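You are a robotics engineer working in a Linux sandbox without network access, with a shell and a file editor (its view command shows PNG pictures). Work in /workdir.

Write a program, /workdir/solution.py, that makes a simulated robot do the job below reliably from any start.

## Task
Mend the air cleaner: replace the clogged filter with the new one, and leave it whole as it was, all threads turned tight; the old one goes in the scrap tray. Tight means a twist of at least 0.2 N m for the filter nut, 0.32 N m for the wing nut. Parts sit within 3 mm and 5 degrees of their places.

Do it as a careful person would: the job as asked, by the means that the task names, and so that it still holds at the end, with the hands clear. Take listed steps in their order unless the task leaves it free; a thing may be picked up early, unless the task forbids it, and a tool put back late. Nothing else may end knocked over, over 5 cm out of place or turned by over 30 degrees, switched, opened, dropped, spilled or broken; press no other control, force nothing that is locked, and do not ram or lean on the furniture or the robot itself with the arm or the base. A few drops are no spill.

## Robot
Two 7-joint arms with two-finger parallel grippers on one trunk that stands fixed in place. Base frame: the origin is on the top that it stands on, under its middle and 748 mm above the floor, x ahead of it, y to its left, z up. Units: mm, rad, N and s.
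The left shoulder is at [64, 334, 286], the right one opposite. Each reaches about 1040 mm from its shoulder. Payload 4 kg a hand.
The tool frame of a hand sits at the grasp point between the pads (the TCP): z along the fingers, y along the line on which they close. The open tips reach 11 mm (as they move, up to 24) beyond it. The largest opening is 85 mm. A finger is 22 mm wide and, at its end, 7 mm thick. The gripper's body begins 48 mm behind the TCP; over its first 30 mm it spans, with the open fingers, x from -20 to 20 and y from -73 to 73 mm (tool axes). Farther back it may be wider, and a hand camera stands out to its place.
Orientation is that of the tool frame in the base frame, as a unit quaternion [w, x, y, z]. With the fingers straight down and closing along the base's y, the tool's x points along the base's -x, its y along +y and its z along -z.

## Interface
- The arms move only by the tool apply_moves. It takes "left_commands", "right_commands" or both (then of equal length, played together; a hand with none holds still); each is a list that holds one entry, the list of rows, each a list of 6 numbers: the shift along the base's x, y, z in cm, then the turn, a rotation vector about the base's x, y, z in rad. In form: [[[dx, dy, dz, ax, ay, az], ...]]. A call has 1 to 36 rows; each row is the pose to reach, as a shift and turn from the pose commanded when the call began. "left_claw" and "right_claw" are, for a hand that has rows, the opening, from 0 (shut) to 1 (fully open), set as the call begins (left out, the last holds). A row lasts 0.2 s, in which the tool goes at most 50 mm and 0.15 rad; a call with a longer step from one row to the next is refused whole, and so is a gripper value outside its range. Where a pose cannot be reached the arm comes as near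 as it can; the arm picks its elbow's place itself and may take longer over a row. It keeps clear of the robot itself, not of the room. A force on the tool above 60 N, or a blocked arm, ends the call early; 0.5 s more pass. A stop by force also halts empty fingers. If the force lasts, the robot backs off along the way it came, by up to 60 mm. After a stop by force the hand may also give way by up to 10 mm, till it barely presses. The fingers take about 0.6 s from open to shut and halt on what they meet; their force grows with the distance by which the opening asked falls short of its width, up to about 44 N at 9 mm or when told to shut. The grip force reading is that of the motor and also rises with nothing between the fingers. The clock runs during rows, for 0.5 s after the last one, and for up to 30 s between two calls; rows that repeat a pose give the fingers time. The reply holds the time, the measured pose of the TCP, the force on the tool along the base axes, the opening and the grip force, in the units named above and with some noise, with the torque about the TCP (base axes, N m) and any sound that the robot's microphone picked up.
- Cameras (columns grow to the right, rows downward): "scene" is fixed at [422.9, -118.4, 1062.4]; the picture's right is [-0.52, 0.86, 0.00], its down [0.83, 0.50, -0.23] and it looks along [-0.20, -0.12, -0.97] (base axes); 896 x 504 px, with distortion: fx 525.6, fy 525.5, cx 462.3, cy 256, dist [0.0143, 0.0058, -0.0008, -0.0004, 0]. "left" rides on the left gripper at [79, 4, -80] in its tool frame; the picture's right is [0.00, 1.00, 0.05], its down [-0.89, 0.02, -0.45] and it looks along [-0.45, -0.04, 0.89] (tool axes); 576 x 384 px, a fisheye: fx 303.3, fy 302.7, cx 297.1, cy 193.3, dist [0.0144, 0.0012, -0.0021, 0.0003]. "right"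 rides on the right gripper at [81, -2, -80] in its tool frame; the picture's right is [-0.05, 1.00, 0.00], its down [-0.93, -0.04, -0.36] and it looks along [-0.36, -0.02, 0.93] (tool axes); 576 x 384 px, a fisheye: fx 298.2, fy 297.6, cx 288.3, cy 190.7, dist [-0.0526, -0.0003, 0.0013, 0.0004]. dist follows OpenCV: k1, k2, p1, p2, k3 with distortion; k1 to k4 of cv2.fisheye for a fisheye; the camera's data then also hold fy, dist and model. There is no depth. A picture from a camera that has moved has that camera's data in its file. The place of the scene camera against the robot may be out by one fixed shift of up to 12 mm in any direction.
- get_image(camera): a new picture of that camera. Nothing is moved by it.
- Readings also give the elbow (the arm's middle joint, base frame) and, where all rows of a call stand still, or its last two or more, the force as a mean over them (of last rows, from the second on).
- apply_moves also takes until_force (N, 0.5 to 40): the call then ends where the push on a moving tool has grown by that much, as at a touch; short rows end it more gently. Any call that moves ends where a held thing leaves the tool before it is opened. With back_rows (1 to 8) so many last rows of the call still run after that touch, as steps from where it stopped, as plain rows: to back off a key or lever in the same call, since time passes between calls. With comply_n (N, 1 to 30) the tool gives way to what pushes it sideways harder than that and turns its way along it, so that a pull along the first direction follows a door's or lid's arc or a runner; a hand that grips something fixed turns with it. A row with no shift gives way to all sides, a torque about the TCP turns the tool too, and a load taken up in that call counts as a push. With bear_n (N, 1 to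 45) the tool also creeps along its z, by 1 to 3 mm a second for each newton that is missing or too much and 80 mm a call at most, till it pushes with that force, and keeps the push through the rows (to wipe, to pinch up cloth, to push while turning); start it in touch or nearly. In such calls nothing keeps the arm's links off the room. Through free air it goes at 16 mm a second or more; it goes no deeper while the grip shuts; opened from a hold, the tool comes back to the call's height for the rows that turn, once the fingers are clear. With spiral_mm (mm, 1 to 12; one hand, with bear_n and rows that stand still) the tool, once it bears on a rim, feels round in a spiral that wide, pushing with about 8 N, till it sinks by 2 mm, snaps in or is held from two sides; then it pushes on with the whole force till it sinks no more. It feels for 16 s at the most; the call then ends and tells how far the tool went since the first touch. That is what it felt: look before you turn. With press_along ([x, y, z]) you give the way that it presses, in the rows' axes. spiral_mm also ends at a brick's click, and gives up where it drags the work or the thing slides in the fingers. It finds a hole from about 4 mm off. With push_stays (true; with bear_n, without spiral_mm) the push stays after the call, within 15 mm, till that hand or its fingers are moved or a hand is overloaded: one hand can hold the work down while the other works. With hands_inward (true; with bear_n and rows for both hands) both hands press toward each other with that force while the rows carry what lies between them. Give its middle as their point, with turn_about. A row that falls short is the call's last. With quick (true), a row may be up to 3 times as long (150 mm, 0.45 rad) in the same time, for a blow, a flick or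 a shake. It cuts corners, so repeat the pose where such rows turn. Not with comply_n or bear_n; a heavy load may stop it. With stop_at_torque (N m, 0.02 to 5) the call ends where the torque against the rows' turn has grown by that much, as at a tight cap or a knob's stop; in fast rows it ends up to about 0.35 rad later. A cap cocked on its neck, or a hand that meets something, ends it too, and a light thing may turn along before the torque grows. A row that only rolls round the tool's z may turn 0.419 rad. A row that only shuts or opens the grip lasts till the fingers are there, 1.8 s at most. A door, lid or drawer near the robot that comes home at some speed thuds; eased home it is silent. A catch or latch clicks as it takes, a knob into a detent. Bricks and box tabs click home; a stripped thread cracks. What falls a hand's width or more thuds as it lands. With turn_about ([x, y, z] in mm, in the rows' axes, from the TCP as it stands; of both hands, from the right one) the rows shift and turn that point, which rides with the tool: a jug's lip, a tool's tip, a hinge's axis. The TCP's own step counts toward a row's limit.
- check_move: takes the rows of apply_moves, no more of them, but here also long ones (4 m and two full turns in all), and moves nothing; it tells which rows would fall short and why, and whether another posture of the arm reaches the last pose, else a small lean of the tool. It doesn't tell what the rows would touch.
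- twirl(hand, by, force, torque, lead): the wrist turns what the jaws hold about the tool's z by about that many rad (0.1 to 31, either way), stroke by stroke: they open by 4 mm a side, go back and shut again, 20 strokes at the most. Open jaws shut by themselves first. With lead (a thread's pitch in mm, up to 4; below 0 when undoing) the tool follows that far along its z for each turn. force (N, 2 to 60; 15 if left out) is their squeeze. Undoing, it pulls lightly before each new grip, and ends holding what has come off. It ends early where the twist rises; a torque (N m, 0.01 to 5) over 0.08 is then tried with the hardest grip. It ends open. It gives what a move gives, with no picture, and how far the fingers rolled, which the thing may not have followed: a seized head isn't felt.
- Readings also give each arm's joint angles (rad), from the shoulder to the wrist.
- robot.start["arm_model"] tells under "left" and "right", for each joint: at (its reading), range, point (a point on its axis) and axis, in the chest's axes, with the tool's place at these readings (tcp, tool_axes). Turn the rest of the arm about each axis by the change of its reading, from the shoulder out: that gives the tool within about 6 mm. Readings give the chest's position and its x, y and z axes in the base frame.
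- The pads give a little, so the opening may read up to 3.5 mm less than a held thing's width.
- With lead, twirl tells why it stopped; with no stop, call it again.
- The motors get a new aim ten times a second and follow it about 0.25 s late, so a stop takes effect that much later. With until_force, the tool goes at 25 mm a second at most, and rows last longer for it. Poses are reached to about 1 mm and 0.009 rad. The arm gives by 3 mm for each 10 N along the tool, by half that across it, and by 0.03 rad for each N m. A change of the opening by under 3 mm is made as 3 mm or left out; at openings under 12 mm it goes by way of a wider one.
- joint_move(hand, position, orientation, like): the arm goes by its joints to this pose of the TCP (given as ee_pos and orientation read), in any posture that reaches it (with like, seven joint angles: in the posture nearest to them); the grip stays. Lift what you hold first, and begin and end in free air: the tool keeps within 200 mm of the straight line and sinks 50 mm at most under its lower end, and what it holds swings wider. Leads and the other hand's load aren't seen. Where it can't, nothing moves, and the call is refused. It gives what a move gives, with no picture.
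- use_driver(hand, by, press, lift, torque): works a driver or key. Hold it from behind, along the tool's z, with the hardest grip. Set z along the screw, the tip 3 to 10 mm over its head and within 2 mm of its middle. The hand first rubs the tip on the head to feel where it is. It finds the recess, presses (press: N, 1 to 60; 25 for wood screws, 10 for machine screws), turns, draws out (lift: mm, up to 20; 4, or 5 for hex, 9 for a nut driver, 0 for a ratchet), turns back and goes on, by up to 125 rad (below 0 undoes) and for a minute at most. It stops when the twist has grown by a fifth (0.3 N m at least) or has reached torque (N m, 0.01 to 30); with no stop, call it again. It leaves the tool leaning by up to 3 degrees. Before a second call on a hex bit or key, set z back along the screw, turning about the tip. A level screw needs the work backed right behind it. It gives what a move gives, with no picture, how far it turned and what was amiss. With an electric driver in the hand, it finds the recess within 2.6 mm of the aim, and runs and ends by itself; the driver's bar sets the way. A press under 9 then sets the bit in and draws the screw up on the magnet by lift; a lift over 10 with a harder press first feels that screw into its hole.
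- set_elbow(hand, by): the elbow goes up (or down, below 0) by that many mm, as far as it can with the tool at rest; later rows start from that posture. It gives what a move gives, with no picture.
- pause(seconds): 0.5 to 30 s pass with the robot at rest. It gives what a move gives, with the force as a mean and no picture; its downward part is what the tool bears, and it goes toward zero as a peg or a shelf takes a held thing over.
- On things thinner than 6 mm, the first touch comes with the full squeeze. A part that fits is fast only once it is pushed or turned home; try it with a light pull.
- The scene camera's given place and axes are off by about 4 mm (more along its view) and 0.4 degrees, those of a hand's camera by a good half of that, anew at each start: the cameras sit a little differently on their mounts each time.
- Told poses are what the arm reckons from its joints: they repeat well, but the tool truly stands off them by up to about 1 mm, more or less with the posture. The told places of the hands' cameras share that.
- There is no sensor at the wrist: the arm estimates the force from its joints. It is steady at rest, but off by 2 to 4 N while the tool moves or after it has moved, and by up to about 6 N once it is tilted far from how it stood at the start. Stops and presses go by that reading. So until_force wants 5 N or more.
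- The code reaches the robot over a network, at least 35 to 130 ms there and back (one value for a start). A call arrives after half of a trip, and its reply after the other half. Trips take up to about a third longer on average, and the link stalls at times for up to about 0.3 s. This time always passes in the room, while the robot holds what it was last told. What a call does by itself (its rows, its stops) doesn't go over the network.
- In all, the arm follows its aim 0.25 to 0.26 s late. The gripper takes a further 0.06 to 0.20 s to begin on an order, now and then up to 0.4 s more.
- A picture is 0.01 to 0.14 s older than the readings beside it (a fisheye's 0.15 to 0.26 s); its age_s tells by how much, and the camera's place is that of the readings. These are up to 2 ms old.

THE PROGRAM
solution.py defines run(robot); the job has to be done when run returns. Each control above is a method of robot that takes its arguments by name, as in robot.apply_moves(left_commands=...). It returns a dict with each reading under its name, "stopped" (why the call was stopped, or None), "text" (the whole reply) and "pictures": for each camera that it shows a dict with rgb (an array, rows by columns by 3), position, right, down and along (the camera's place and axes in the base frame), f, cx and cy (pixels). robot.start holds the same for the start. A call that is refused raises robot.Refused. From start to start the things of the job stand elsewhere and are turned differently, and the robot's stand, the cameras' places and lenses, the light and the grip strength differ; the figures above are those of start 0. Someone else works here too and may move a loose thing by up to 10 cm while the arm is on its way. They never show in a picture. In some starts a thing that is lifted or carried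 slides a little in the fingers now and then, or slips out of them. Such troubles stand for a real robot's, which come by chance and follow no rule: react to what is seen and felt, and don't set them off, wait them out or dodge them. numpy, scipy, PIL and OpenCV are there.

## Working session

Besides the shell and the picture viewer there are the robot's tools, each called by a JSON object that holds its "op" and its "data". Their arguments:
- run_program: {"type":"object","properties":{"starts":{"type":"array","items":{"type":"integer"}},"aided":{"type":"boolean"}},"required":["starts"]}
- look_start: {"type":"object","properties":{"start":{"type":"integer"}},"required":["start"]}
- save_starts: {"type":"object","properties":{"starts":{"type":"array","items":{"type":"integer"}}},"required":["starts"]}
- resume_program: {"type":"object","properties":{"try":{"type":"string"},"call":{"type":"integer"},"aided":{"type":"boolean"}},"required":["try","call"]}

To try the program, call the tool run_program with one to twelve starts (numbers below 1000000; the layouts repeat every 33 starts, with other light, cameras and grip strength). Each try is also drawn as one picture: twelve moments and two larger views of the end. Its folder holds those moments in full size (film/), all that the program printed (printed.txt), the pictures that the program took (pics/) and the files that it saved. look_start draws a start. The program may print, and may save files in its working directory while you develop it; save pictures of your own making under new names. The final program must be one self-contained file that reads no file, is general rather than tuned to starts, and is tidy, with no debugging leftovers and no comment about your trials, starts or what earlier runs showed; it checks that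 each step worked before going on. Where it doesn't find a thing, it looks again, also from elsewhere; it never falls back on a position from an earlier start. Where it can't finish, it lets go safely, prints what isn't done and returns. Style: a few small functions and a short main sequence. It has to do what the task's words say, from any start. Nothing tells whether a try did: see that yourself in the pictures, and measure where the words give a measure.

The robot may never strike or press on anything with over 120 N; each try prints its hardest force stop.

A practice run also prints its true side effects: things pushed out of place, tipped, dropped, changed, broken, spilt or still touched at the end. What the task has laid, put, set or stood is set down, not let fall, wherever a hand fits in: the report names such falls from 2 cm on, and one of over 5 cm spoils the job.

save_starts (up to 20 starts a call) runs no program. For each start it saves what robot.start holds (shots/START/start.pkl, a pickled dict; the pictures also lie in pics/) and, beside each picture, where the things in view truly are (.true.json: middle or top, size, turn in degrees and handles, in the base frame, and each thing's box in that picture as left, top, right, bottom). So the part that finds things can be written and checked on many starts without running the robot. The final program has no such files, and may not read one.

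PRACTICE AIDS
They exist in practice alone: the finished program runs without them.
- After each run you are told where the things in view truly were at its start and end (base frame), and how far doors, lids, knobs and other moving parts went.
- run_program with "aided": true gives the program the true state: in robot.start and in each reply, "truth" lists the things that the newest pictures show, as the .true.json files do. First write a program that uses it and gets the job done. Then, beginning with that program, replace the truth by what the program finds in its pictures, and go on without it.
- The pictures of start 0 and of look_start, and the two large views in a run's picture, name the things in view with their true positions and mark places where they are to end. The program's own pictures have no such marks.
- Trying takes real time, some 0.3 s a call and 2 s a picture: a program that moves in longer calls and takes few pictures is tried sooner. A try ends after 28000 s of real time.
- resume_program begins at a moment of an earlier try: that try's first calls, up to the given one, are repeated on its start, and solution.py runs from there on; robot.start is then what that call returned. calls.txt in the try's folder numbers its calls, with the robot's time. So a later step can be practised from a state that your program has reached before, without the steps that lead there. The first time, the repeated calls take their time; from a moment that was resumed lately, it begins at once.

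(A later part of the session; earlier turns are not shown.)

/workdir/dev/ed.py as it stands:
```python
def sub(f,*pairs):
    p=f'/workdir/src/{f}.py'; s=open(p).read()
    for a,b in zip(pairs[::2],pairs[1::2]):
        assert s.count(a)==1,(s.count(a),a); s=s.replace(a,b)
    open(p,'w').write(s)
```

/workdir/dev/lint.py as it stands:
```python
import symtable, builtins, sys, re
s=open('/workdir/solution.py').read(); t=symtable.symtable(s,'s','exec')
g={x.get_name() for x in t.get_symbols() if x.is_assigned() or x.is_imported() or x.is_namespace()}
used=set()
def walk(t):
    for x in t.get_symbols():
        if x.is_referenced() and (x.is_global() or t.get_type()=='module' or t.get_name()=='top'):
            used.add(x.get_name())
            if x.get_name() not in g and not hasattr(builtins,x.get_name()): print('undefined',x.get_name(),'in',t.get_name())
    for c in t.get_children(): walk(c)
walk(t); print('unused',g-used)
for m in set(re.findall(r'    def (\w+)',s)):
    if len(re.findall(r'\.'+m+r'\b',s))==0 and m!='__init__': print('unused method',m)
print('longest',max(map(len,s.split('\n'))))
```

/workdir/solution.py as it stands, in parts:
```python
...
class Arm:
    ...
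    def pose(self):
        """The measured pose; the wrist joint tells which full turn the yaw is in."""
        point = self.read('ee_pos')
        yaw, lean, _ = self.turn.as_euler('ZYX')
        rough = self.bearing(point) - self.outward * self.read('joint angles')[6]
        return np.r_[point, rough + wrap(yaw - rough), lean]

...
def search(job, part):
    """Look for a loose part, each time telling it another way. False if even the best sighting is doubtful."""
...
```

```bash
cd /workdir; cat src/3_vision.py; cat dev/drop.sh; cat dev/build.py; cat src/9_debug.py
```

```text
def lathe(outline):
    """A round solid, as a stack of rings."""
    return [np.array([np.c_[radius * heading(np.arange(24) * np.pi / 12), np.full(24, z)] for radius, z in outline])]


def block_pair(half, inner, outer, *levels):
    """Two blocks opposite each other along y, as stacks of rings."""
    corners = np.array([(half, inner), (half, outer), (-half, outer), (-half, inner)])
    return [np.array([np.c_[side * corners, np.full(4, z)] for z in levels]) for side in (1, -1)]


def mesh_edges(rings):
    """Short pieces of the edges of a stack of rings: middle, span, both faces' normals, weight, is-a-ring."""
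    after = np.roll(rings, -1, 1)
    normals = np.cross(after[:-1] - rings[1:], after[1:] - rings[:-1])
    normals /= norm(normals, axis=-1, keepdims=True)
    cap = np.broadcast_to([0, 0, 1], normals[:1].shape)
    pieces = []
    for edges, is_ring in (([rings, after, np.r_[-cap, normals], np.r_[normals, cap]], True),
                           ([rings[:-1], rings[1:], normals, np.roll(normals, 1, 1)], False)):
        for start, end, one, other in np.stack(edges, 2).reshape(-1, 4, 3):
            count = int(norm(end - start) / np.ptp(rings) * 5) + 1
            span = (end - start) / count
            in_end_face = one[2] * other[2] > 0.99
            if is_ring or not in_end_face:
                pieces += [np.r_[start + span * (k + 0.5), span, one, other, 3 if in_end_face else 1, is_ring]
                           for k in range(count)]
    return pieces


class Part:
    """A loose thing: its shape and colour, and where it was last known to be."""

    def __init__(self, name, solids, *colours, waist=0, seat=0, tight=0, faint=0):
        self.name, self.tight, self.winged = name, tight, len(solids) > 1
        self.colours = list(colours)  # ways to tell its pixels; the first is in use
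        self.faint = faint            # the share of its edges that a close look misses when it is upside down
        self.missed = []              # places at which it has been missed since it was last held
        self.edges = np.float32([piece for solid in solids for piece in mesh_edges(solid)])
        self.nominal = np.array([*self.edges[:, 1:3].max(0), waist, seat])
        self.edges[:, 2] -= self.nominal[1] / 2
        self.pose = np.zeros(6)
        self.on_stud = self.lost = False
        self.resize(1.0)

    def resize(self, scale):
        """Set the measures; the waist is the width gripped, the seat the foot's height on the stud."""
        self.scale = scale
        self.radius, self.height, self.waist, self.seat = self.nominal * scale
        self.grip = max(self.height + 4, 26)                         # height of the TCP over the foot
        self.flank = self.waist / 2 if self.winged else self.radius  # height of the axis when it lies

    def width(self, at):
        """The width gripped in a pose: a fallen wing nut is taken across its wings."""
        return 2 * self.radius if self.winged and at[4] else self.waist

    def grip_pose(self, at, yaw, lean):
        """The pose of a hand that holds the part, near its upper end, as it rests in a pose."""
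        if at[4] == LYING:
            xy = at[:2] + (0 if self.tight else self.height / 2 - 8) * heading(at[3])
            z, floor = at[2] + 11, at[2] - self.flank
        else:
            xy, floor = at[:2], at[2] - self.height / 2
            z = floor + self.grip
        z = max(z, floor + tip_depth(self.width(at), lean) + 1)
        return np.array([*xy + 17 * np.sin(lean) * heading(yaw), z, yaw, lean])

    def points(self):
        return self.pose[:3] + Rotation.from_euler('ZYZ', self.pose[3:]).apply(self.edges[:, :3] * self.scale)

    def cylinder(self):
        points = self.points()
        return *self.pose[:2], norm(points[:, :2] - self.pose[:2], axis=1).max(), points[:, 2].max()

    def lose(self, place):
        self.pose[:2], self.lost = place[:2], True

    def odds(self):
        """It is likelier near the place where it was first missed, and less likely at the other ones."""
        return -(sum(np.clip(distances(xy) - 150, 0, 450) / 1500 for xy in self.missed[:1])
                 + sum(0.2 * within(xy, 30) for xy in self.missed if xy != self.missed[0]))

    def rests(self):
        """Upright, upside down and on its side: for each, the rows (height of the middle, yaw, tilt, roll)."""
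        yaws = np.arange(24) * np.pi / 12
        ends = [[(self.height / 2, yaw, tilt, 0) for yaw in yaws[:12 if self.winged else 1]] for tilt in (0, np.pi)]
        rolls = (-0.27, 0.27) if self.winged else (0,)
        return ends + [[(self.flank, yaw, LYING, roll) for yaw in yaws for roll in rolls]]


def is_red(pixels, bench, fingers):
    return (pixels.red > max(0.42, bench.red + 0.25)) & (pixels.yellow < pixels.red - 0.1)


def is_orange(pixels, bench, fingers):
    return (pixels.red > bench.red + 0.13) & (pixels.yellow > 0) | is_brass(pixels, bench, fingers)


def is_brass(pixels, bench, fingers):
    gleam = 0.3 * np.maximum(pixels.light - bench.light - 0.1, 0) + np.maximum(pixels.red - bench.red - 0.05, 0)
    return (pixels.yellow + gleam > bench.yellow + 0.1) & (pixels.yellow > pixels.red - 0.05)


def is_black(pixels, bench, fingers):
    greenish = (pixels.yellow - fingers.yellow) - 3 * (pixels.red - fingers.red) > 0.36
    return (pixels.light < bench.light - 0.35) & (pixels.red < 0.3) & (pixels.yellow < 0.3) & ~greenish


def is_dull(pixels, bench, fingers):
    return (pixels.light < bench.light + 0.1) & (abs(pixels.red - 0.2) < 0.3)


def is_blue(pixels, bench, fingers):
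    blue = -pixels.red - pixels.yellow
    return (pixels.red < fingers.red - 0.22) & (blue > max(0.2, 0.3 * np.percentile(blue, 99.8)))


def stands_out(pixels, bench, fingers):
    tones = np.dstack(pixels)
    return norm((tones - cv2.blur(tones, (61, 61))) / [0.08, 0.15, 0.2], axis=-1) > 1


def resembles(tones, tone):
    return norm((tones - tone) / [0.1, 0.16, 0.6], axis=-1) < 1


class View:
    """A picture of a hand camera. The first one, taken from high up, tells the bench's tone for the later ones."""

    def __init__(self, picture, bench_tone=None):
        self.picture = picture
        self.eye = np.float32(picture['position'])
        self.axes = np.float32([picture['right'], picture['down'], picture['along']])
        red, green, blue = cv2.split(np.log(cv2.GaussianBlur(np.float32(picture['rgb']), (0, 0), 1) + 8))
        self.tones = np.dstack([red - green, green - blue, red])
        if bench_tone is None:
            middle = self.plan(self.tones, 0)[BENCH_MIDDLE]
            samples = np.r_[middle[middle[:, :2].sum(1) > 0.15], middle[::100]]
        else:
            above_fingers = self.tones[:240:8, ::8]
            samples = np.r_[above_fingers[resembles(above_fingers, bench_tone)], [bench_tone]]
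        self.bench_tone = np.median(samples, 0)
        bottom = self.tones[250::4, 60:-60:4].reshape(-1, 3)
        self.finger_tone = np.median(bottom[bottom[:, 2] <= np.percentile(bottom[:, 2], 30)], 0)
        self.fields = {}

    def project(self, points):
        x, y, z = np.moveaxis(np.float32(points - self.eye) @ self.axes.T, -1, 0)
        off_axis = np.hypot(x, y) + 1e-6
        angle = np.arctan2(off_axis, z)
        bent = angle / off_axis * np.polyval(np.float32([*self.picture['dist'][::-1], 1]), angle ** 2)
        return np.stack([x * bent * self.picture['f'] + self.picture['cx'],
                         y * bent * self.picture['fy'] + self.picture['cy']], -1, dtype=np.float32)

    def plan(self, image, z):
        """The image laid onto BENCH_GRID at a height; zero where the camera does not see."""
        points = np.dstack([BENCH_GRID, np.full(BENCH_GRID.shape[:2], z)])
        return cv2.remap(np.float32(image), self.project(points), None, cv2.INTER_LINEAR)

    def coloured(self, part):
        """The pixels that could belong to the part."""
        pixels = Tone(*cv2.split(self.tones))
        return np.uint8(part.colours[0](pixels, Tone(*self.bench_tone), Tone(*self.finger_tone)))

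    def edges(self, part, blur):
        """Directions of the edges beside the part's colour, as vectors of twice their angle."""
        blur = max(1, round(blur * self.picture['f'] / max(self.eye[2] - part.pose[2], 100)))
        if (part, blur) not in self.fields:
            soft = cv2.GaussianBlur(np.log(np.float32(self.picture['rgb']) + 25), (0, 0), blur)
            down, right = np.gradient(soft, axis=(0, 1))
            doubled = ((right + 1j * down) ** 2).sum(-1)
            doubled /= abs(doubled) + (0.05 / blur ** 0.7) ** 2
            doubled *= cv2.dilate(self.coloured(part), np.ones((2 * blur + 5,) * 2))
            self.fields[part, blur] = np.float32(np.dstack([doubled.real, doubled.imag]))
        return self.fields[part, blur]

    def match(self, part, poses, blur):
        """For each pose of the part, the share of its visible edges that the picture shows."""
        turns = np.float32(Rotation.from_euler('ZYZ', poses[:, 3:]).as_matrix())
        points, spans = part.edges[:, :3] * part.scale, part.edges[:, 3:6] * part.scale
        eyes = np.einsum('ni,nij->nj', self.eye - poses[:, :3], turns)
        one, other = (eyes @ normals.T > (points * normals).sum(1)
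                      for normals in (part.edges[:, 6:9], part.edges[:, 9:12]))
        weights = ((one != other) | (one & (part.edges[:, 13] > 0))) * part.edges[:, 12]
        used = weights.any(0)
        start, end = (self.project((points + spans * half)[used] @ turns.transpose(0, 2, 1) + poses[:, None, :3])
                      for half in (-0.05, 0.05))
        u, v = np.moveaxis(end - start, -1, 0)
        length = np.hypot(u, v) + 1e-6
        seen = cv2.remap(self.edges(part, blur), (start + end) / 2, None, cv2.INTER_LINEAR)
        along = (seen[..., 0] * (v * v - u * u) - seen[..., 1] * 2 * u * v) / length
        return (along * weights[:, used]).sum(1) / (length * weights[:, used]).sum(1)

    def bare_bench(self):
        """The cells of BENCH_GRID that show the bench's own smooth colour."""
        tones = self.plan(self.tones, 0)
        smooth = norm(np.gradient(tones[..., 2] - tones[..., :2].sum(-1)), axis=0) < 0.12
        bare = ndimage.median_filter(resembles(tones, self.bench_tone), 5) & smooth
        patches = ndimage.label(ndimage.binary_opening(bare, iterations=2))[0]
        bare = (patches > 0) & (np.bincount(patches[BENCH_MIDDLE], minlength=patches.max() + 1)[patches] > 200)
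        stains = ndimage.label(~bare)[0]
        return bare | (np.bincount(stains.ravel())[stains] < 70)


def scores(views, part, poses, blur):
    """How well each pose of the part agrees with the two views that show it best."""
    batches = np.array_split(poses, len(poses) // 400 + 1)
    each = [np.concatenate([view.match(part, batch, blur) for batch in batches]) for view in views]
    return np.sort(each, axis=0)[-2:].mean(0)


def refine(views, part, poses, free, odds):
    """Climb from the likeliest poses along the free coordinates; returns the best sighting."""
    moves = np.diag([1, 1, 1, *[1 / part.radius] * 3])[free]
    moves = np.r_[np.zeros((1, 6)), moves, -moves]
    for count, step, blur in ((100, 2, 2), (30, 1, 1), (12, 0.4, 0.5), (6, 0.15, 0.5)):
        poses = poses[np.argsort(-scores(views, part, poses, blur) - value_at(odds, poses))[:count]]
        for _ in range(2 * len(free)):
            tried = poses[:, None] + step * moves
            score = scores(views, part, tried.reshape(-1, 6), blur).reshape(len(poses), -1)
            poses = tried[np.arange(len(poses)), score.argmax(1)]
    return likeliest(map(Sighting, score.max(1) + value_at(odds, poses), score.max(1), poses))


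def fit(views, part, odds, floor, rests):
    """The best sighting of the part resting on the floor. Each cell has a height and odds, -1 where it cannot be."""
    size = 2 * int(part.radius / CELL) + 1
    plans = [view.plan(view.coloured(part), floor + part.height / 2) for view in views]
    inner, outer = (np.sort(ndimage.uniform_filter(plans, (1, k, k)), axis=0)[-2:].min(0) for k in (size, 2 * size + 1))
    cells = (odds > -1) & (inner > 0.08)
    odds = odds + ndimage.maximum_filter(np.maximum(inner - 1.7 * outer, 0), 3)  # a patch of its colour and size
    places = np.c_[BENCH_GRID[cells], floor[cells], np.zeros((cells.sum(), 3))]
    sightings = [Sighting(0, 0, part.pose)]
    allowances = {0: 0, LYING: -0.08, np.pi: (part.faint if part.missed and len(views) == 1 else 0) - 0.02}
    for rest in rests if cells.any() else []:
        poses = (places[:, None] + np.pad(rest, ((0, 0), (2, 0)))).reshape(-1, 6)
        free = [0, 1, *2 + np.flatnonzero(np.ptp(rest, 0)[:3])]
        sightings.append(refine(views, part, poses, free, odds + allowances[poses[0, 4]]))
    return likeliest(sightings)


def find_tray(views, tray, bench):
    """The tray is the largest patch of blue. True if it was seen."""
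    blue = np.sort([view.plan(view.coloured(tray), bench + 25) for view in views], axis=0)[-2:].min(0) > 0.5
    patches = ndimage.label(ndimage.binary_fill_holes(ndimage.binary_closing(blue, iterations=2)))[0]
    counts = np.bincount(patches.ravel(), minlength=2)[1:]
    if counts.max() * CELL ** 2 < 6000:
        return False
    tray.pose[:3] = *cv2.minAreaRect(np.float32(BENCH_GRID[patches == counts.argmax() + 1]))[0], bench + 18
    return True


def camera_error(view, hand):
    """How far from their true place the pads of the open hand appear."""
    pads = Part('finger pads', block_pair(*OPEN_PADS), lambda pixels, *_: pixels.light > 0)
    pads.pose = np.r_[drawn_back(hand, 10), 0]
    shifts = np.mgrid[-12:13:2, -12:13:2, -16:17:4].reshape(3, -1).T
    poses = pads.pose + np.pad(shifts, ((0, 0), (0, 3)))
    return refine([view], pads, poses, [0, 1, 2], np.zeros((1, 1))).pose[:3] - pads.pose[:3]
python dev/build.py exp $1 <<F
globals().update(TRIES=5)
def drop(job, part, dx, dy, dz):
    arm = job.main
    fetch(job, part, (arm, 0))
    go(job, arm, np.r_[job.stud + [dx, dy], job.stud_tip + part.grip + 12, 0, 0])
    if dz < 12: arm.to_height(job.stud_tip + part.grip + dz)
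    arm.play([arm.aim], opening=85); part.lose(arm.aim); arm.to_height(max(arm.aim[2], 250))
for part, *d in $2:
    if not attempt(job, lambda job, part: drop(job, part, *d), part): break
    job.main.look(); t = _S.T.get(part.name, {}); print('drop', part.name, d, 'rests', np.round(t['centre'] - np.r_[job.stud, job.bench]), t['tilt'])
    ok = attempt(job, put_aside, part); t = _S.T.get(part.name, {}); print('   ->', ok, part.pose.round(1), t['centre'], t['tilt'])
    if not ok: break
attempt(job, withdraw)
F
import sys,zlib,base64
mode=sys.argv[1]
fs=['1_head','2_arm','3_vision','4_job']+(['9_debug'] if mode!='final' else [])
s='\n\n\n'.join(open(f'/workdir/src/{f}.py').read().strip('\n') for f in fs)+'\n'
if mode=='exp':  # build.py exp STATE.pkl < body
    blob=base64.b64encode(zlib.compress(open(sys.argv[2],'rb').read())).decode()
    s+=f'def _run(robot):\n    job = _restore(robot, "{blob}")\n'+''.join('    '+l for l in sys.stdin)
open('/workdir/solution.py','w').write(s); compile(s,'s','exec'); print(len(s.split('\n')),'lines')
import sys, json, time, traceback, builtins, pickle
_run = run
def _f(v, n=1): return ' '.join(f'{x:.{n}f}' for x in np.ravel(v))
def _log(*a): builtins.print(*a, file=open('log.txt', 'a'))
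def print(*a):
    _log('!!', *a); builtins.print(_S.n, ' '.join(map(str, a))[:130])
class _Spy:
    def __init__(s, robot):
        s.robot, s.start, s.Refused, s.n, s.last, s.T = robot, robot.start, robot.Refused, 0, robot.start, {}
    def where(s):
        names = [f.name for f in traceback.extract_stack()[:-2]]
        names = [n for n in names[len(names) - names[::-1].index('run'):] if n not in ('play', 'attempt', '<lambda>', '<listcomp>', '<genexpr>', 'line', 'to_height', 'go', 'fetch')]
        return '/'.join(names[-3:])
    def apply_moves(s, **kw):
        r = s.last = s.robot.apply_moves(**kw); s.n += 1
        h = 'left' if 'left_commands' in kw else 'right'; g = lambda k: r[f'{h}_{k}']
        e = Rotation.from_quat(np.roll(g('orientation'), -1)).as_euler('ZYX')
        extra = [l for l in r['text'].split('\n') if not l.startswith(('left_', 'right_', 'chest', 'clock')) and 'joints allow' not in l and 'stops so far' not in l]
        extra = [re.sub(r'stopped in row.*force on the tool changed.*', 'TOUCH', re.sub(r'stopped in row.*torque grew.*', 'TORQUE', l)) for l in extra]
        _log(f"{s.n} {r['clock']:.0f} {h[0]} {s.where()} p={_f(g('ee_pos'))} y={e[0]:.2f}" + (f" l={e[1]:.2f}" if abs(e[1]) > .02 else '') + f" F={_f(g('contact_force'), 0)} Tz={g('ft_torque')[2]:.2f} w={g('grip_width')}" + (f" q={_f(g('joint angles'))}" if s.where().endswith('travel') or extra[:1] not in ([], ['TOUCH'], ['TORQUE']) else ''), *extra)
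        return r
    def check_move(s, **kw):
        r = s.robot.check_move(**kw); s.n += 1
        if 'every row' not in r['text']: _log(s.n, 'check', s.where(), re.sub(r'(, \d+)+', '..', r['text'])[:150])
        return r
    def get_image(s, camera):
        r = s.robot.get_image(camera=camera); s.n += 1
        T = r.get('truth', []); s.T.update({t['name']: t for t in T})
        part = None; f = sys._getframe()
        while f and part is None: part = f.f_locals.get('part'); f = f.f_back
        name = getattr(part, 'name', None)
        json.dump(dict(n=s.n, cam=camera, where=s.where(), part=name, truth=T, **{k: s.last.get(f'{camera}_{k}') for k in ('ee_pos', 'orientation', 'grip_width')}), o := open('views.jsonl', 'a'), default=lambda a: np.array(a).tolist()); o.write('\n'); o.close()
        return r
    def __getattr__(s, k):
        def call(**kw):
            r = getattr(s.robot, k)(**kw); s.n += 1; _log(s.n, k, kw, r.get('clock'), r.get(f"{kw.get('hand')}_joint angles"), r.get(f"{kw.get('hand')}_ee_pos"), r.get('stopped')); return r
        return call
_fit, _attempt = fit, attempt
def fit(views, part, *a):
    t0 = time.process_time(); r = me, sc, po = _fit(views, part, *a); t = _S.T.get(part.name)
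    _log(_S.n, f'FIT {part.name} x{len(views)} {sc:.2f}/{me:.2f} at {_f(po[:3], 0)} yaw={np.degrees(po[3]):.0f} tilt={np.degrees(po[4]):.0f} {time.process_time() - t0:.0f}s', f"| err={_f(po[:3] - t['centre'])} yaw={t['yaw']} tilt={t['tilt']}" if t else '')
    return r
def attempt(job, step, *parts):
    state = dict(job={k: getattr(job, k) for k in ('bench', 'scale', 'stud', 'stroke', 'relay')}, bare=np.packbits(job.bare), main=job.main and job.arms.index(job.main), tones=[a.bench_tone for a in job.arms], arms=[(np.median(a.camera_errors, 0) if a.camera_errors else None, a.parked) for a in job.arms], parts=[(p.pose, p.on_stud, p.lost) for p in job.parts + [job.tray]])
    pickle.dump(state, open(f'state_{_S.n}.pkl', 'wb'))
    _log('==', _S.n, step.__name__, *[p.name for p in parts], f'bench={job.bench:.1f} scale={job.scale:.3f} stud={_f(job.stud)}', _f(job.stroke or 0, 2))
    return _attempt(job, step, *parts)
def _restore(robot, blob):
    import zlib, base64
    state = pickle.loads(zlib.decompress(base64.b64decode(blob))); job = Job(robot); job.__dict__.update(state['job']); job.resize(job.scale)
    job.bare = np.unpackbits(state['bare'])[:job.bare.size].reshape(job.bare.shape) > 0; job.main = job.arms[state['main']]
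    x = BENCH_GRID[..., 0]; job.beyond = x - np.maximum.accumulate(np.where(job.bare | (x < job.stud[0] + 90), x, x.min()))
    for a, a.bench_tone in zip(job.arms, state.get('tones', [])): pass
    for a, (e, a.parked) in zip(job.arms, state['arms']): a.camera_errors = [e] * 3
    for p, (p.pose, p.on_stud, p.lost) in zip(job.parts + [job.tray], state['parts']): pass
    return job
def run(robot):
    global _S
    _S = _Spy(robot)
    try: _run(_S); builtins.print('END cpu', round(time.process_time()))
    except Exception as e:
        _log(traceback.format_exc()); builtins.print('FAIL', repr(e)[:200])
```

```bash
cd /workdir/dev; python - <<'E'
from ed import sub
sub('4_job','''    """Take a part off the stud and stand it on the bench; one that is clearly seen to have fallen can stay for now."""
    wish = job.main, 0
    if (part.lost and not search(job, part)) or part.on_stud:
''','''    """Take a part off the cleaner and stand it on the bench, unless it is clearly seen to have fallen there."""
    wish, doubtful = (job.main, 0), part.lost and not search(job, part)
    if doubtful or part.on_stud or norm(part.pose[:2] - job.stud) < job.cover.radius:
''')
E
cd ..; python dev/build.py final; python dev/lint.py; cp solution.py final_050.py; python dev/build.py debug
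```

```text
1194 lines
unused {'run'}
longest 120
1258 lines
```

{"op": "run_program", "data": {"starts": [411,412,413,414,415,416,417,418,419,420,421,422]}}

```text
start 411: the program ran to its end; ended at 930 s after 463 calls; force stops 0; side effects: none; picture: runs/050_start411/film.png
truly, at the start (base frame, mm): new filter middle [104.0, 94.0, 26.0], turned 52.0 degrees; filter cover middle [152.0, -53.0, 90.0], turned -86.0 degrees; wing nut middle [152.0, -53.0, 146.0], turned 64.0 degrees; cleaner scrap top [307.0, -319.0, 1.0], turned -102.0 degrees; leaflet middle [464.0, 48.0, 139.0], turned -84.0 degrees; scrap tray middle [307.0, -319.0, 15.0], turned -102.0 degrees
truly, at the end (base frame, mm): filter cover middle [151.0, -53.0, 90.0], turned -86.0 degrees; wing nut middle [152.0, -53.0, 145.0], turned 41.0 degrees; clogged filter middle [305.0, -319.0, 30.0], turned -75.0 degrees; cleaner scrap top [307.0, -319.0, 1.0], turned -102.0 degrees
END cpu 56

start 412: the program ran to its end; ended at 965 s after 479 calls; force stops 0; side effects: none; picture: runs/050_start412/film.png
truly, at the start (base frame, mm): new filter middle [202.0, 10.0, 29.0], turned 179.0 degrees; filter cover middle [205.0, 305.0, 99.0], turned 96.0 degrees; wing nut middle [205.0, 305.0, 160.0], turned 3.0 degrees; cleaner scrap top [158.0, 614.0, 1.0], turned 124.0 degrees
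truly, at the end (base frame, mm): new filter middle [205.0, 305.0, 80.0], turned 111.0 degrees; filter cover middle [205.0, 306.0, 99.0], turned 98.0 degrees; filter nut middle [205.0, 305.0, 121.0], turned 95.0 degrees; wing nut middle [205.0, 305.0, 160.0], turned -166.0 degrees; clogged filter middle [157.0, 616.0, 33.0], turned -88.0 degrees; scrap tray middle [159.0, 615.0, 15.0], turned 124.0 degrees
222 scrap: the clogged filter slipped out of the hand
END cpu 75

start 413: the program ran to its end; ended at 967 s after 461 calls; force stops 0; side effects: none; picture: runs/050_start413/film.png
truly, at the start (base frame, mm): new filter middle [220.0, 385.0, 28.0], turned 139.0 degrees; filter cover middle [121.0, 164.0, 91.0], turned -85.0 degrees; wing nut middle [121.0, 164.0, 147.0], turned -85.0 degrees; cleaner scrap top [139.0, -148.0, 3.0], turned -83.0 degrees; leaflet middle [428.0, 75.0, 122.0], turned -102.0 degrees; scrap tray middle [139.0, -148.0, 16.0], turned -83.0 degrees
truly, at the end (base frame, mm): new filter middle [122.0, 164.0, 75.0], turned 61.0 degrees; filter cover middle [122.0, 164.0, 91.0], turned -82.0 degrees; filter nut middle [121.0, 164.0, 112.0], turned -48.0 degrees; wing nut middle [121.0, 164.0, 147.0], turned 2.0 degrees; clogged filter middle [139.0, -148.0, 32.0], turned -45.0 degrees; cleaner scrap top [139.0, -149.0, 3.0], turned -83.0 degrees
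END cpu 57

start 414: the program ran to its end; ended at 886 s after 462 calls; force stops 0; side effects: none; picture: runs/050_start414/film.png
truly, at the start (base frame, mm): new filter middle [281.0, 163.0, 22.0], turned -4.0 degrees; filter cover middle [209.0, 301.0, 89.0], turned 86.0 degrees; wing nut middle [209.0, 301.0, 149.0], turned 86.0 degrees; cleaner scrap top [166.0, 581.0, -5.0], turned 100.0 degrees
truly, at the end (base frame, mm): new filter middle [209.0, 301.0, 72.0], turned -70.0 degrees; filter cover middle [210.0, 302.0, 89.0], turned 86.0 degrees; filter nut middle [209.0, 301.0, 111.0], turned 78.0 degrees; wing nut middle [209.0, 301.0, 149.0], turned 48.0 degrees; clogged filter middle [164.0, 581.0, 26.0], turned -72.0 degrees; cleaner scrap top [166.0, 581.0, -5.0], turned 100.0 degrees; scrap tray middle [166.0, 581.0, 9.0], turned 100.0 degrees
END cpu 62

start 415: the program ran to its end; ended at 2344 s after 1642 calls; force stops 0; side effects: none; picture: runs/050_start415/film.png
truly, at the start (base frame, mm): new filter middle [225.0, 194.0, 22.0], turned -36.0 degrees; filter cover middle [156.0, -65.0, 85.0], turned -89.0 degrees; wing nut middle [156.0, -65.0, 142.0], turned -97.0 degrees; cleaner scrap top [206.0, -307.0, -2.0], turned -90.0 degrees; leaflet middle [429.0, -93.0, 135.0], turned -83.0 degrees; scrap tray middle [206.0, -307.0, 11.0], turned -90.0 degrees
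truly, at the end (base frame, mm): new filter middle [155.0, -65.0, 69.0], turned -35.0 degrees; filter cover middle [329.0, 191.0, 39.0], turned 40.0 degrees; filter nut middle [156.0, -65.0, 105.0], turned -48.0 degrees; wing nut middle [270.0, -105.0, 3.0], turned 58.0 degrees; clogged filter middle [205.0, -310.0, 26.0], turned -166.0 degrees; cleaner scrap top [206.0, -307.0, -2.0], turned -90.0 degrees
237 put_on: the new filter slipped out of the hand
385 put_on: the filter cover slipped out of the hand
501 put_on: the filter cover could not be picked up
605 put_on: the filter cover could not be picked up
881 put_on: the filter cover could not be picked up
1056 put_on: the filter cover could not be picked up
1252 put_on: the filter cover could not be picked up
1360 put_on: the filter cover could not be picked up
1468 put_on: the filter cover could not be picked up
1585 put_on: the filter cover could not be picked up
1614 put_on: something is in the way to the filter cover
1620 put_on: something is in the way to the filter cover
1640 put_on: something is in the way to the filter cover
1642 Not done: put on the filter cover
1642 Not done: put on the wing nut
END cpu 182

start 416: the program ran to its end; ended at 962 s after 490 calls; force stops 0; side effects: none; picture: runs/050_start416/film.png
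truly, at the start (base frame, mm): new filter middle [133.0, 107.0, 28.0], turned -4.0 degrees; filter cover middle [147.0, -42.0, 92.0], turned -91.0 degrees; wing nut middle [147.0, -42.0, 150.0], turned -173.0 degrees; cleaner scrap top [227.0, -324.0, 2.0], turned -107.0 degrees; leaflet middle [481.0, -186.0, 138.0], turned -92.0 degrees; scrap tray middle [227.0, -324.0, 15.0], turned -107.0 degrees
truly, at the end (base frame, mm): filter cover middle [147.0, -42.0, 92.0], turned -67.0 degrees; wing nut middle [147.0, -42.0, 149.0], turned -68.0 degrees; clogged filter middle [226.0, -326.0, 32.0], turned -87.0 degrees; cleaner scrap top [228.0, -324.0, 2.0], turned -107.0 degrees
END cpu 55

start 417: the program ran to its end; ended at 963 s after 497 calls; force stops 0; side effects: none; picture: runs/050_start417/film.png
truly, at the start (base frame, mm): new filter middle [144.0, -246.0, 24.0], turned -70.0 degrees; filter cover middle [216.0, 90.0, 85.0], turned 89.0 degrees; wing nut middle [216.0, 90.0, 139.0], turned 89.0 degrees; cleaner scrap top [250.0, 388.0, -1.0], turned 93.0 degrees; scrap tray middle [250.0, 388.0, 12.0], turned 93.0 degrees
truly, at the end (base frame, mm): new filter middle [215.0, 90.0, 69.0], turned -137.0 degrees; filter cover middle [215.0, 89.0, 85.0], turned 89.0 degrees; filter nut middle [216.0, 90.0, 105.0], turned -167.0 degrees; wing nut middle [216.0, 90.0, 139.0], turned -149.0 degrees; clogged filter middle [250.0, 388.0, 27.0], turned -126.0 degrees; cleaner scrap top [251.0, 388.0, -1.0], turned 93.0 degrees
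END cpu 51

start 418: the program ran to its end; ended at 1138 s after 548 calls; force stops 0; side effects: none; picture: runs/050_start418/film.png
truly, at the start (base frame, mm): new filter middle [99.0, 94.0, 26.0], turned -2.0 degrees; filter cover middle [56.0, -129.0, 87.0], turned -88.0 degrees; wing nut middle [56.0, -129.0, 140.0], turned -88.0 degrees; cleaner scrap top [221.0, -405.0, 1.0], turned -57.0 degrees; leaflet middle [345.0, -46.0, 139.0], turned -86.0 degrees; scrap tray middle [221.0, -405.0, 14.0], turned -57.0 degrees
truly, at the end (base frame, mm): filter cover middle [57.0, -130.0, 87.0], turned -63.0 degrees; wing nut middle [56.0, -129.0, 140.0], turned 5.0 degrees; clogged filter middle [218.0, -403.0, 30.0], turned 98.0 degrees; cleaner scrap top [221.0, -404.0, 1.0], turned -57.0 degrees
444 put_on: the filter cover slipped out of the hand
END cpu 76

start 419: the program ran to its end; ended at 962 s after 500 calls; force stops 0; side effects: none; picture: runs/050_start419/film.png
truly, at the start (base frame, mm): new filter middle [78.0, 553.0, 27.0], turned -137.0 degrees; filter cover middle [96.0, 189.0, 94.0], turned -85.0 degrees; wing nut middle [96.0, 189.0, 152.0], turned -85.0 degrees; cleaner scrap top [254.0, -70.0, 1.0], turned -65.0 degrees; leaflet middle [371.0, 324.0, 130.0], turned -68.0 degrees; scrap tray middle [254.0, -70.0, 15.0], turned -65.0 degrees
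truly, at the end (base frame, mm): new filter middle [95.0, 190.0, 76.0], turned -12.0 degrees; filter cover middle [97.0, 190.0, 94.0], turned -85.0 degrees; filter nut middle [96.0, 189.0, 115.0], turned 12.0 degrees; wing nut middle [96.0, 189.0, 152.0], turned 7.0 degrees; clogged filter middle [252.0, -67.0, 31.0], turned -31.0 degrees
END cpu 51

start 420: the program ran to its end; ended at 855 s after 427 calls; force stops 0; side effects: none; picture: runs/050_start420/film.png
truly, at the start (base frame, mm): new filter middle [227.0, 77.0, 18.0], turned 97.0 degrees; filter cover middle [196.0, 212.0, 78.0], turned 88.0 degrees; wing nut middle [196.0, 212.0, 132.0], turned -178.0 degrees; cleaner scrap top [231.0, 525.0, -5.0], turned 73.0 degrees; scrap tray middle [231.0, 525.0, 9.0], turned 73.0 degrees
truly, at the end (base frame, mm): new filter middle [196.0, 212.0, 63.0], turned 41.0 degrees; filter cover middle [196.0, 212.0, 78.0], turned 89.0 degrees; filter nut middle [196.0, 212.0, 98.0], turned 134.0 degrees; wing nut middle [196.0, 212.0, 131.0], turned 57.0 degrees; clogged filter middle [228.0, 524.0, 23.0], turned -96.0 degrees; scrap tray middle [231.0, 525.0, 9.0], turned 73.0 degrees
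END cpu 51

start 421: the program ran to its end; ended at 1045 s after 507 calls; force stops 0; side effects: none; picture: runs/050_start421/film.png
truly, at the start (base frame, mm): new filter middle [204.0, 185.0, 24.0], turned 108.0 degrees; filter cover middle [119.0, 81.0, 86.0], turned -90.0 degrees; wing nut middle [119.0, 81.0, 140.0], turned -90.0 degrees; cleaner scrap top [154.0, -176.0, -1.0], turned -106.0 degrees; leaflet middle [404.0, 15.0, 130.0], turned -104.0 degrees; scrap tray middle [154.0, -176.0, 12.0], turned -106.0 degrees
truly, at the end (base frame, mm): new filter middle [119.0, 81.0, 69.0], turned 33.0 degrees; filter cover middle [119.0, 82.0, 86.0], turned -90.0 degrees; filter nut middle [119.0, 81.0, 106.0], turned -1.0 degrees; wing nut middle [119.0, 81.0, 140.0], turned 0.0 degrees; clogged filter middle [153.0, -179.0, 28.0], turned -60.0 degrees
END cpu 54

start 422: the program ran to its end; ended at 835 s after 423 calls; force stops 0; side effects: none; picture: runs/050_start422/film.png
truly, at the start (base frame, mm): new filter middle [124.0, 191.0, 25.0], turned -39.0 degrees; filter cover middle [147.0, 65.0, 92.0], turned -89.0 degrees; wing nut middle [147.0, 65.0, 151.0], turned -89.0 degrees; cleaner scrap top [70.0, -169.0, -2.0], turned -102.0 degrees; leaflet middle [475.0, 134.0, 137.0], turned -77.0 degrees
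truly, at the end (base frame, mm): new filter middle [147.0, 65.0, 75.0], turned -110.0 degrees; filter cover middle [147.0, 66.0, 92.0], turned -90.0 degrees; filter nut middle [147.0, 65.0, 114.0], turned 10.0 degrees; wing nut middle [147.0, 65.0, 151.0], turned 19.0 degrees; clogged filter middle [69.0, -170.0, 29.0], turned -33.0 degrees; cleaner scrap top [70.0, -169.0, -2.0], turned -102.0 degrees
END cpu 61
```

```bash
cd /workdir; awk '$1>=370 && $1<=520' runs/050_start415/log.txt | grep -v ' check ' | cut -c1-200 | head -130; grep '^==' runs/050_start415/log.txt | tail -4
```

```text
370 720 l put_on/align p=156.2 -65.5 172.3 y=-1.91 F=-0 0 -2 Tz=-0.03 w=14.4
371 720 l put_on/feel_top p=156.5 -65.1 152.4 y=-1.91 F=-1 0 -0 Tz=-0.11 w=14.4
372 722 l put_on/feel_top/touch p=156.4 -64.9 137.2 y=-1.91 F=-1 0 1 Tz=-0.09 w=14.4 TOUCH
373 723 l put_on/feel_top p=156.4 -65.6 167.4 y=-1.91 F=-1 0 -2 Tz=0.00 w=14.4
375 732 l pick/approach/travel p=360.4 255.1 133.1 y=-0.24 F=-1 1 -1 Tz=0.05 w=85.1 q=1.1 0.5 1.2 2.2 -0.6 0.8 0.7
376 732 l pick/approach/touch p=360.5 254.9 133.3 y=-0.25 F=-1 1 -1 Tz=0.04 w=85.1
377 733 l approach/look_closely/look p=360.5 254.9 133.3 y=-0.25 F=-1 1 -1 Tz=0.02 w=85.1
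378 FIT filter cover x1 0.67/1.15 at 361 255 39 yaw=0 tilt=0 1s 
378 FIT filter cover x1 0.00/0.00 at 360 255 39 yaw=0 tilt=0 0s 
379 735 l put_on/pick/align p=360.5 254.9 133.3 y=-0.25 F=-1 1 -1 Tz=0.07 w=69.1
380 736 l put_on/pick/align p=360.5 254.9 133.3 y=-0.25 F=-1 1 -1 Tz=0.05 w=69.1
381 739 l put_on/pick/touch p=361.2 255.1 87.5 y=-0.24 F=-1 1 -1 Tz=0.00 w=69.1
382 741 l put_on/pick/grasp p=360.8 255.4 87.6 y=-0.24 F=-2 1 -1 Tz=-0.10 w=44.5
384 747 l put_on/lower_onto_stud/travel p=201.1 5.1 246.5 y=0.00 F=-0 1 -1 Tz=-0.19 w=6.1 q=2.2 0.6 1.7 1.9 -0.6 1.4 -0.4 heard: thud stopped in row 27 (left hand): the held thing left the tool; the c
385 748 l put_on/lower_onto_stud/travel p=201.3 5.3 246.3 y=0.00 F=-0 1 -1 Tz=-0.20 w=70.4 q=2.2 0.6 1.7 1.9 -0.6 1.4 -0.4
387 749 l look_round/overlook/travel p=241.1 -39.9 239.3 y=0.00 F=0 1 -1 Tz=0.05 w=70.4 q=2.0 0.7 1.5 1.7 -0.7 1.4 -0.4
388 750 l look_round/overlook/look p=241.0 -39.8 239.6 y=0.00 F=0 1 -1 Tz=-0.10 w=85.1
391 752 l look_round/overlook/travel p=240.4 50.5 240.0 y=0.00 F=0 0 -1 Tz=-0.05 w=85.1 q=2.1 0.6 1.7 2.0 -0.6 1.3 -0.3
392 753 l look_round/overlook/look p=240.6 49.9 239.6 y=0.00 F=0 -0 -1 Tz=-0.15 w=85.1
393 FIT filter cover x2 0.85/1.07 at 322 229 39 yaw=0 tilt=180 3s 
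393 FIT filter cover x2 0.00/0.00 at 201 5 39 yaw=0 tilt=0 0s 
395 760 l pick/approach/travel p=329.9 234.7 132.7 y=0.63 l=0.60 F=0 -0 -2 Tz=-0.01 w=85.1 q=0.7 0.8 1.1 2.0 -0.8 1.6 0.2
396 761 l pick/approach/touch p=329.8 234.3 133.4 y=0.63 l=0.60 F=0 -1 -2 Tz=-0.10 w=85.1
397 761 l approach/look_closely/look p=329.9 234.3 133.4 y=0.63 l=0.60 F=0 -1 -2 Tz=-0.10 w=85.1
398 FIT filter cover x1 0.84/0.89 at 322 227 39 yaw=0 tilt=180 1s 
398 FIT filter cover x1 0.00/0.00 at 322 229 39 yaw=0 tilt=180 0s 
399 764 l put_on/pick/align p=329.8 234.3 133.4 y=0.63 l=0.60 F=0 -1 -2 Tz=-0.09 w=70.4
400 765 l put_on/pick/align p=329.5 232.9 133.1 y=0.63 l=0.60 F=1 0 -2 Tz=-0.10 w=70.4
401 767 l put_on/pick/touch p=329.7 232.9 103.0 y=0.62 l=0.60 F=0 0 2 Tz=-0.04 w=70.4 TOUCH
402 768 l put_on/pick p=329.7 233.1 106.2 y=0.63 l=0.60 F=-0 -0 0 Tz=-0.02 w=70.4
404 771 l pick/approach/travel p=330.6 229.2 133.0 y=0.23 l=0.60 F=1 0 -1 Tz=0.18 w=85.1 q=0.8 0.8 1.1 1.9 -0.6 1.6 0.4
405 772 l pick/approach/touch p=330.7 229.0 133.5 y=0.23 l=0.60 F=1 0 -1 Tz=0.21 w=85.1
406 773 l approach/look_closely/look p=330.7 229.0 133.5 y=0.23 l=0.60 F=1 0 -1 Tz=0.22 w=85.1
407 FIT filter cover x1 0.85/0.90 at 322 227 39 yaw=0 tilt=180 1s 
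407 FIT filter cover x1 0.00/0.00 at 322 227 39 yaw=0 tilt=180 0s 
408 776 l put_on/pick/align p=330.7 229.0 133.5 y=0.23 l=0.60 F=1 0 -1 Tz=0.21 w=70.4
409 776 l put_on/pick/align p=331.8 229.3 133.7 y=0.23 l=0.60 F=1 1 -1 Tz=0.28 w=70.4
410 779 l put_on/pick/touch p=332.1 229.1 103.4 y=0.22 l=0.60 F=1 1 0 Tz=0.02 w=70.4 TOUCH
411 780 l put_on/pick p=331.5 228.9 106.0 y=0.23 l=0.60 F=1 1 -2 Tz=-0.12 w=70.4
413 783 l pick/approach/travel p=331.0 230.6 132.5 y=0.42 l=0.60 F=1 1 -1 Tz=0.23 w=85.1 q=0.7 0.8 1.1 1.9 -0.7 1.6 0.3
414 784 l pick/approach/touch p=331.1 230.5 132.9 y=0.42 l=0.60 F=1 1 -1 Tz=0.21 w=85.1
415 784 l approach/look_closely/look p=331.1 230.5 132.9 y=0.42 l=0.60 F=1 1 -1 Tz=0.19 w=85.1
416 FIT filter cover x1 0.83/0.89 at 322 226 39 yaw=0 tilt=180 1s 
416 FIT filter cover x1 0.00/0.00 at 322 227 39 yaw=0 tilt=180 0s 
417 787 l put_on/pick/align p=331.1 230.5 132.9 y=0.42 l=0.60 F=1 1 -1 Tz=0.21 w=70.4
418 788 l put_on/pick/align p=331.1 230.5 132.9 y=0.42 l=0.60 F=1 1 -1 Tz=0.23 w=70.4
419 790 l put_on/pick/touch p=331.0 230.6 102.5 y=0.42 l=0.60 F=1 1 0 Tz=-0.20 w=60.8 TOUCH
420 791 l put_on/pick p=330.6 231.1 106.2 y=0.42 l=0.60 F=2 0 -0 Tz=-0.08 w=70.1
422 794 l pick/approach/travel p=330.9 229.3 133.1 y=0.22 l=0.60 F=1 0 -1 Tz=0.05 w=85.1 q=0.8 0.8 1.0 1.9 -0.6 1.5 0.3
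423 795 l pick/approach/touch p=331.0 229.2 133.6 y=0.22 l=0.60 F=1 0 -1 Tz=0.00 w=85.1
424 796 l approach/look_closely/look p=330.9 228.8 133.8 y=0.22 l=0.60 F=1 0 -1 Tz=-0.03 w=85.1
425 FIT filter cover x1 0.85/0.92 at 323 217 39 yaw=0 tilt=180 1s 
425 FIT filter cover x1 0.00/0.00 at 322 226 39 yaw=0 tilt=180 0s 
426 798 l put_on/pick/align p=330.9 228.8 133.7 y=0.22 l=0.60 F=1 0 -1 Tz=-0.01 w=70.1
427 799 l put_on/pick/align p=333.0 219.5 133.7 y=0.19 l=0.60 F=0 1 -1 Tz=-0.02 w=70.1
428 801 l put_on/pick/touch p=333.4 219.2 103.0 y=0.19 l=0.60 F=0 1 -0 Tz=0.17 w=70.4 TOUCH
429 802 l put_on/pick p=333.5 219.1 105.7 y=0.20 l=0.60 F=0 1 -2 Tz=-0.05 w=70.1
431 805 l pick/approach/travel p=330.9 223.3 132.4 y=0.60 l=0.61 F=2 -1 0 Tz=-0.04 w=85.1 q=0.7 0.8 1.1 1.9 -0.8 1.6 0.2
432 806 l pick/approach/touch p=331.3 223.0 132.9 y=0.60 l=0.60 F=2 -1 0 Tz=0.01 w=85.1
433 807 l approach/look_closely/look p=331.3 222.9 132.9 y=0.60 l=0.60 F=2 -1 0 Tz=-0.01 w=85.1
434 FIT filter cover x1 0.85/0.92 at 323 217 39 yaw=0 tilt=180 1s 
434 FIT filter cover x1 0.00/0.00 at 323 217 39 yaw=0 tilt=180 0s 
435 809 l put_on/pick/align p=331.3 223.0 132.8 y=0.60 l=0.60 F=2 -1 0 Tz=0.01 w=70.1
436 810 l put_on/pick/align p=331.9 222.3 133.0 y=0.59 l=0.60 F=2 -0 0 Tz=-0.13 w=70.4
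437 812 l put_on/pick/touch p=331.2 222.3 103.5 y=0.59 l=0.60 F=2 1 1 Tz=0.04 w=67.8 TOUCH
438 814 l put_on/pick p=331.0 222.4 106.2 y=0.59 l=0.60 F=1 0 -2 Tz=0.19 w=70.7
440 816 l pick/approach/travel p=329.8 224.1 132.4 y=0.79 l=0.60 F=2 -1 -1 Tz=0.01 w=84.8 q=0.7 0.8 1.1 2.0 -0.8 1.5 0.1
441 817 l pick/approach/touch p=329.9 223.9 132.9 y=0.79 l=0.60 F=2 -1 -1 Tz=0.04 w=84.8
442 818 l approach/look_closely/look p=329.9 223.9 132.9 y=0.79 l=0.60 F=2 -1 -1 Tz=0.05 w=84.8
443 FIT filter cover x1 0.85/0.90 at 323 215 39 yaw=0 tilt=180 1s 
443 FIT filter cover x1 0.00/0.00 at 323 217 39 yaw=0 tilt=180 0s 
444 820 l put_on/pick/align p=329.9 223.9 132.8 y=0.79 l=0.60 F=2 -1 -1 Tz=0.05 w=70.1
445 820 l put_on/pick/align p=329.4 222.5 132.8 y=0.78 l=0.60 F=2 -1 -1 Tz=-0.11 w=70.1
446 823 l put_on/pick/touch p=330.3 223.0 103.3 y=0.78 l=0.60 F=-0 0 1 Tz=0.13 w=70.1 TOUCH
447 824 l put_on/pick p=329.3 221.8 106.5 y=0.78 l=0.60 F=0 -0 -1 Tz=-0.08 w=70.1
449 826 l pick/approach/travel p=329.8 222.6 133.1 y=0.79 l=0.60 F=1 1 -1 Tz=0.11 w=84.8 q=0.7 0.8 1.1 2.0 -0.8 1.5 0.1
450 827 l pick/approach/touch p=329.8 222.4 133.5 y=0.79 l=0.60 F=1 1 -1 Tz=0.14 w=84.8
451 828 l approach/look_closely/look p=329.8 222.4 133.5 y=0.79 l=0.60 F=1 1 -1 Tz=0.12 w=84.8
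452 FIT filter cover x1 0.85/0.90 at 324 215 39 yaw=0 tilt=180 1s 
452 FIT filter cover x1 0.00/0.00 at 323 215 39 yaw=0 tilt=180 0s 
453 830 l put_on/pick/align p=329.8 222.4 133.4 y=0.79 l=0.60 F=1 0 -1 Tz=0.12 w=70.1
454 831 l put_on/pick/align p=330.1 221.3 133.3 y=0.79 l=0.60 F=1 1 -1 Tz=0.16 w=70.1
455 833 l put_on/pick/touch p=330.2 221.6 103.7 y=0.79 l=0.60 F=2 1 2 Tz=0.07 w=70.1 TOUCH
456 834 l put_on/pick p=329.8 221.5 105.9 y=0.79 l=0.60 F=2 1 -0 Tz=0.03 w=70.1
458 837 l pick/approach/travel p=326.7 223.6 132.3 y=1.19 l=0.60 F=1 0 -1 Tz=0.10 w=84.8 q=0.6 0.7 1.2 2.2 -1.0 1.5 -0.0
459 838 l pick/approach/touch p=326.6 223.3 132.8 y=1.19 l=0.60 F=1 0 -1 Tz=0.10 w=84.8
460 838 l approach/look_closely/look p=326.6 223.6 132.7 y=1.19 l=0.60 F=1 0 -1 Tz=0.09 w=84.8
461 FIT filter cover x1 0.84/0.91 at 323 215 39 yaw=0 tilt=180 1s 
461 FIT filter cover x1 0.00/0.00 at 324 215 39 yaw=0 tilt=180 0s 
462 840 l put_on/pick/align p=326.6 223.7 132.6 y=1.19 l=0.60 F=1 0 -1 Tz=0.11 w=70.1
463 841 l put_on/pick/align p=326.3 224.5 132.6 y=1.19 l=0.60 F=1 0 -1 Tz=-0.01 w=70.1
464 844 l put_on/pick/touch p=326.6 223.7 103.4 y=1.19 l=0.60 F=1 0 0 Tz=-0.08 w=70.1 TOUCH
465 845 l put_on/pick p=326.4 223.9 106.3 y=1.18 l=0.60 F=1 0 -1 Tz=-0.09 w=70.1
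467 848 l pick/approach/travel p=329.7 221.9 133.4 y=0.78 l=0.60 F=0 0 -1 Tz=0.03 w=84.8 q=0.7 0.8 1.1 2.0 -0.8 1.5 0.1
468 848 l pick/approach/touch p=329.7 221.7 133.1 y=0.78 l=0.60 F=1 0 -1 Tz=-0.01 w=84.8
469 849 l approach/look_closely/look p=329.8 221.7 133.2 y=0.78 l=0.60 F=1 0 -1 Tz=0.00 w=84.8
470 FIT filter cover x1 0.85/0.90 at 322 216 39 yaw=0 tilt=180 1s 
470 FIT filter cover x1 0.00/0.00 at 323 215 39 yaw=0 tilt=180 0s 
471 851 l put_on/pick/align p=329.6 222.1 133.1 y=0.78 l=0.60 F=1 -0 -1 Tz=0.02 w=70.1
472 852 l put_on/pick/align p=329.1 223.2 132.8 y=0.79 l=0.60 F=1 -0 -1 Tz=-0.02 w=70.1
473 854 l put_on/pick/touch p=328.9 223.0 103.3 y=0.79 l=0.60 F=1 1 2 Tz=0.14 w=70.1 TOUCH
474 855 l put_on/pick p=328.5 223.0 105.9 y=0.79 l=0.60 F=1 0 -0 Tz=0.21 w=70.1
476 858 l pick/approach/travel p=331.2 219.7 155.3 y=0.39 l=0.61 F=0 -1 1 Tz=-0.08 w=84.8 q=0.7 0.7 1.0 1.9 -0.6 1.6 0.2
477 860 l pick/approach/touch p=331.1 219.7 132.4 y=0.39 l=0.60 F=0 0 -2 Tz=0.14 w=84.8
478 861 l approach/look_closely/look p=331.2 219.6 132.8 y=0.39 l=0.60 F=0 0 -2 Tz=0.13 w=84.8
479 FIT filter cover x1 0.84/0.89 at 322 215 39 yaw=0 tilt=180 1s 
479 FIT filter cover x1 0.00/0.00 at 322 216 39 yaw=0 tilt=180 0s 
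480 862 l put_on/pick/align p=331.2 219.6 132.8 y=0.39 l=0.60 F=0 0 -2 Tz=0.11 w=70.1
481 863 l put_on/pick/align p=331.3 218.5 132.8 y=0.39 l=0.60 F=0 -0 -2 Tz=0.09 w=70.1
482 866 l put_on/pick/touch p=330.9 218.6 103.2 y=0.39 l=0.60 F=1 0 -0 Tz=0.00 w=70.1 TOUCH
483 867 l put_on/pick p=330.8 218.9 106.0 y=0.39 l=0.60 F=1 1 -2 Tz=-0.11 w=70.1
485 870 l pick/approach/travel p=329.9 220.4 133.2 y=0.59 l=0.60 F=2 0 0 Tz=0.04 w=84.8 q=0.7 0.8 1.0 2.0 -0.7 1.5 0.1
486 870 l pick/approach/touch p=329.9 220.4 133.5 y=0.59 l=0.60 F=2 0 0 Tz=0.04 w=84.8
487 871 l approach/look_closely/look p=330.0 220.4 133.5 y=0.59 l=0.60 F=2 0 0 Tz=0.03 w=84.8
488 FIT filter cover x1 0.85/0.91 at 322 216 39 yaw=0 tilt=180 1s 
488 FIT filter cover x1 0.00/0.00 at 322 215 39 yaw=0 tilt=180 0s 
489 873 l put_on/pick/align p=329.9 220.4 133.5 y=0.59 l=0.60 F=2 0 0 Tz=0.05 w=70.1
490 874 l put_on/pick/align p=329.7 221.5 133.4 y=0.59 l=0.61 F=2 1 -0 Tz=0.03 w=70.1
491 876 l put_on/pick/touch p=329.9 221.0 103.3 y=0.59 l=0.61 F=1 -0 1 Tz=0.04 w=70.1 TOUCH
492 877 l put_on/pick p=329.4 221.2 105.6 y=0.59 l=0.61 F=0 -0 -1 Tz=0.00 w=70.1
494 880 l pick/approach/travel p=330.6 220.1 155.6 y=0.39 l=0.61 F=1 -0 -1 Tz=-0.09 w=84.8 q=0.7 0.7 1.0 1.9 -0.6 1.6 0.2
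495 882 l pick/approach/touch p=330.7 219.9 133.0 y=0.39 l=0.60 F=0 -0 -2 Tz=-0.02 w=84.8
496 882 l approach/look_closely/look p=330.6 219.8 133.3 y=0.39 l=0.60 F=0 -0 -2 Tz=0.00 w=84.8
497 FIT filter cover x1 0.83/0.89 at 322 216 39 yaw=0 tilt=180 1s 
497 FIT filter cover x1 0.00/0.00 at 322 216 39 yaw=0 tilt=180 0s 
498 884 l put_on/pick/align p=330.6 219.8 133.3 y=0.39 l=0.60 F=0 -0 -2 Tz=0.00 w=70.1
499 885 l put_on/pick/align p=330.6 219.9 133.2 y=0.39 l=0.60 F=0 0 -1 Tz=-0.09 w=70.1
500 888 l put_on/pick/touch p=330.5 219.7 103.6 y=0.39 l=0.60 F=1 -0 0 Tz=-0.03 w=70.1 TOUCH
501 889 l put_on/pick p=330.9 220.0 105.8 y=0.39 l=0.60 F=1 -1 -1 Tz=-0.04 w=70.1
503 892 l pick/approach/travel p=329.5 221.9 132.9 y=0.58 l=0.60 F=-1 0 -1 Tz=-0.04 w=84.8 q=0.7 0.8 1.0 2.0 -0.7 1.5 0.1
== 222 put_on new filter bench=-6.7 scale=0.967 stud=155.8 -65.0 -2.90 0.24
== 287 put_on filter nut bench=-6.7 scale=0.967 stud=155.8 -65.0 -2.90 0.24
== 373 put_on filter cover bench=-6.7 scale=0.967 stud=155.8 -65.0 -2.90 0.24
== 1640 withdraw bench=-6.7 scale=0.967 stud=155.8 -65.0 -2.90 0.24
```

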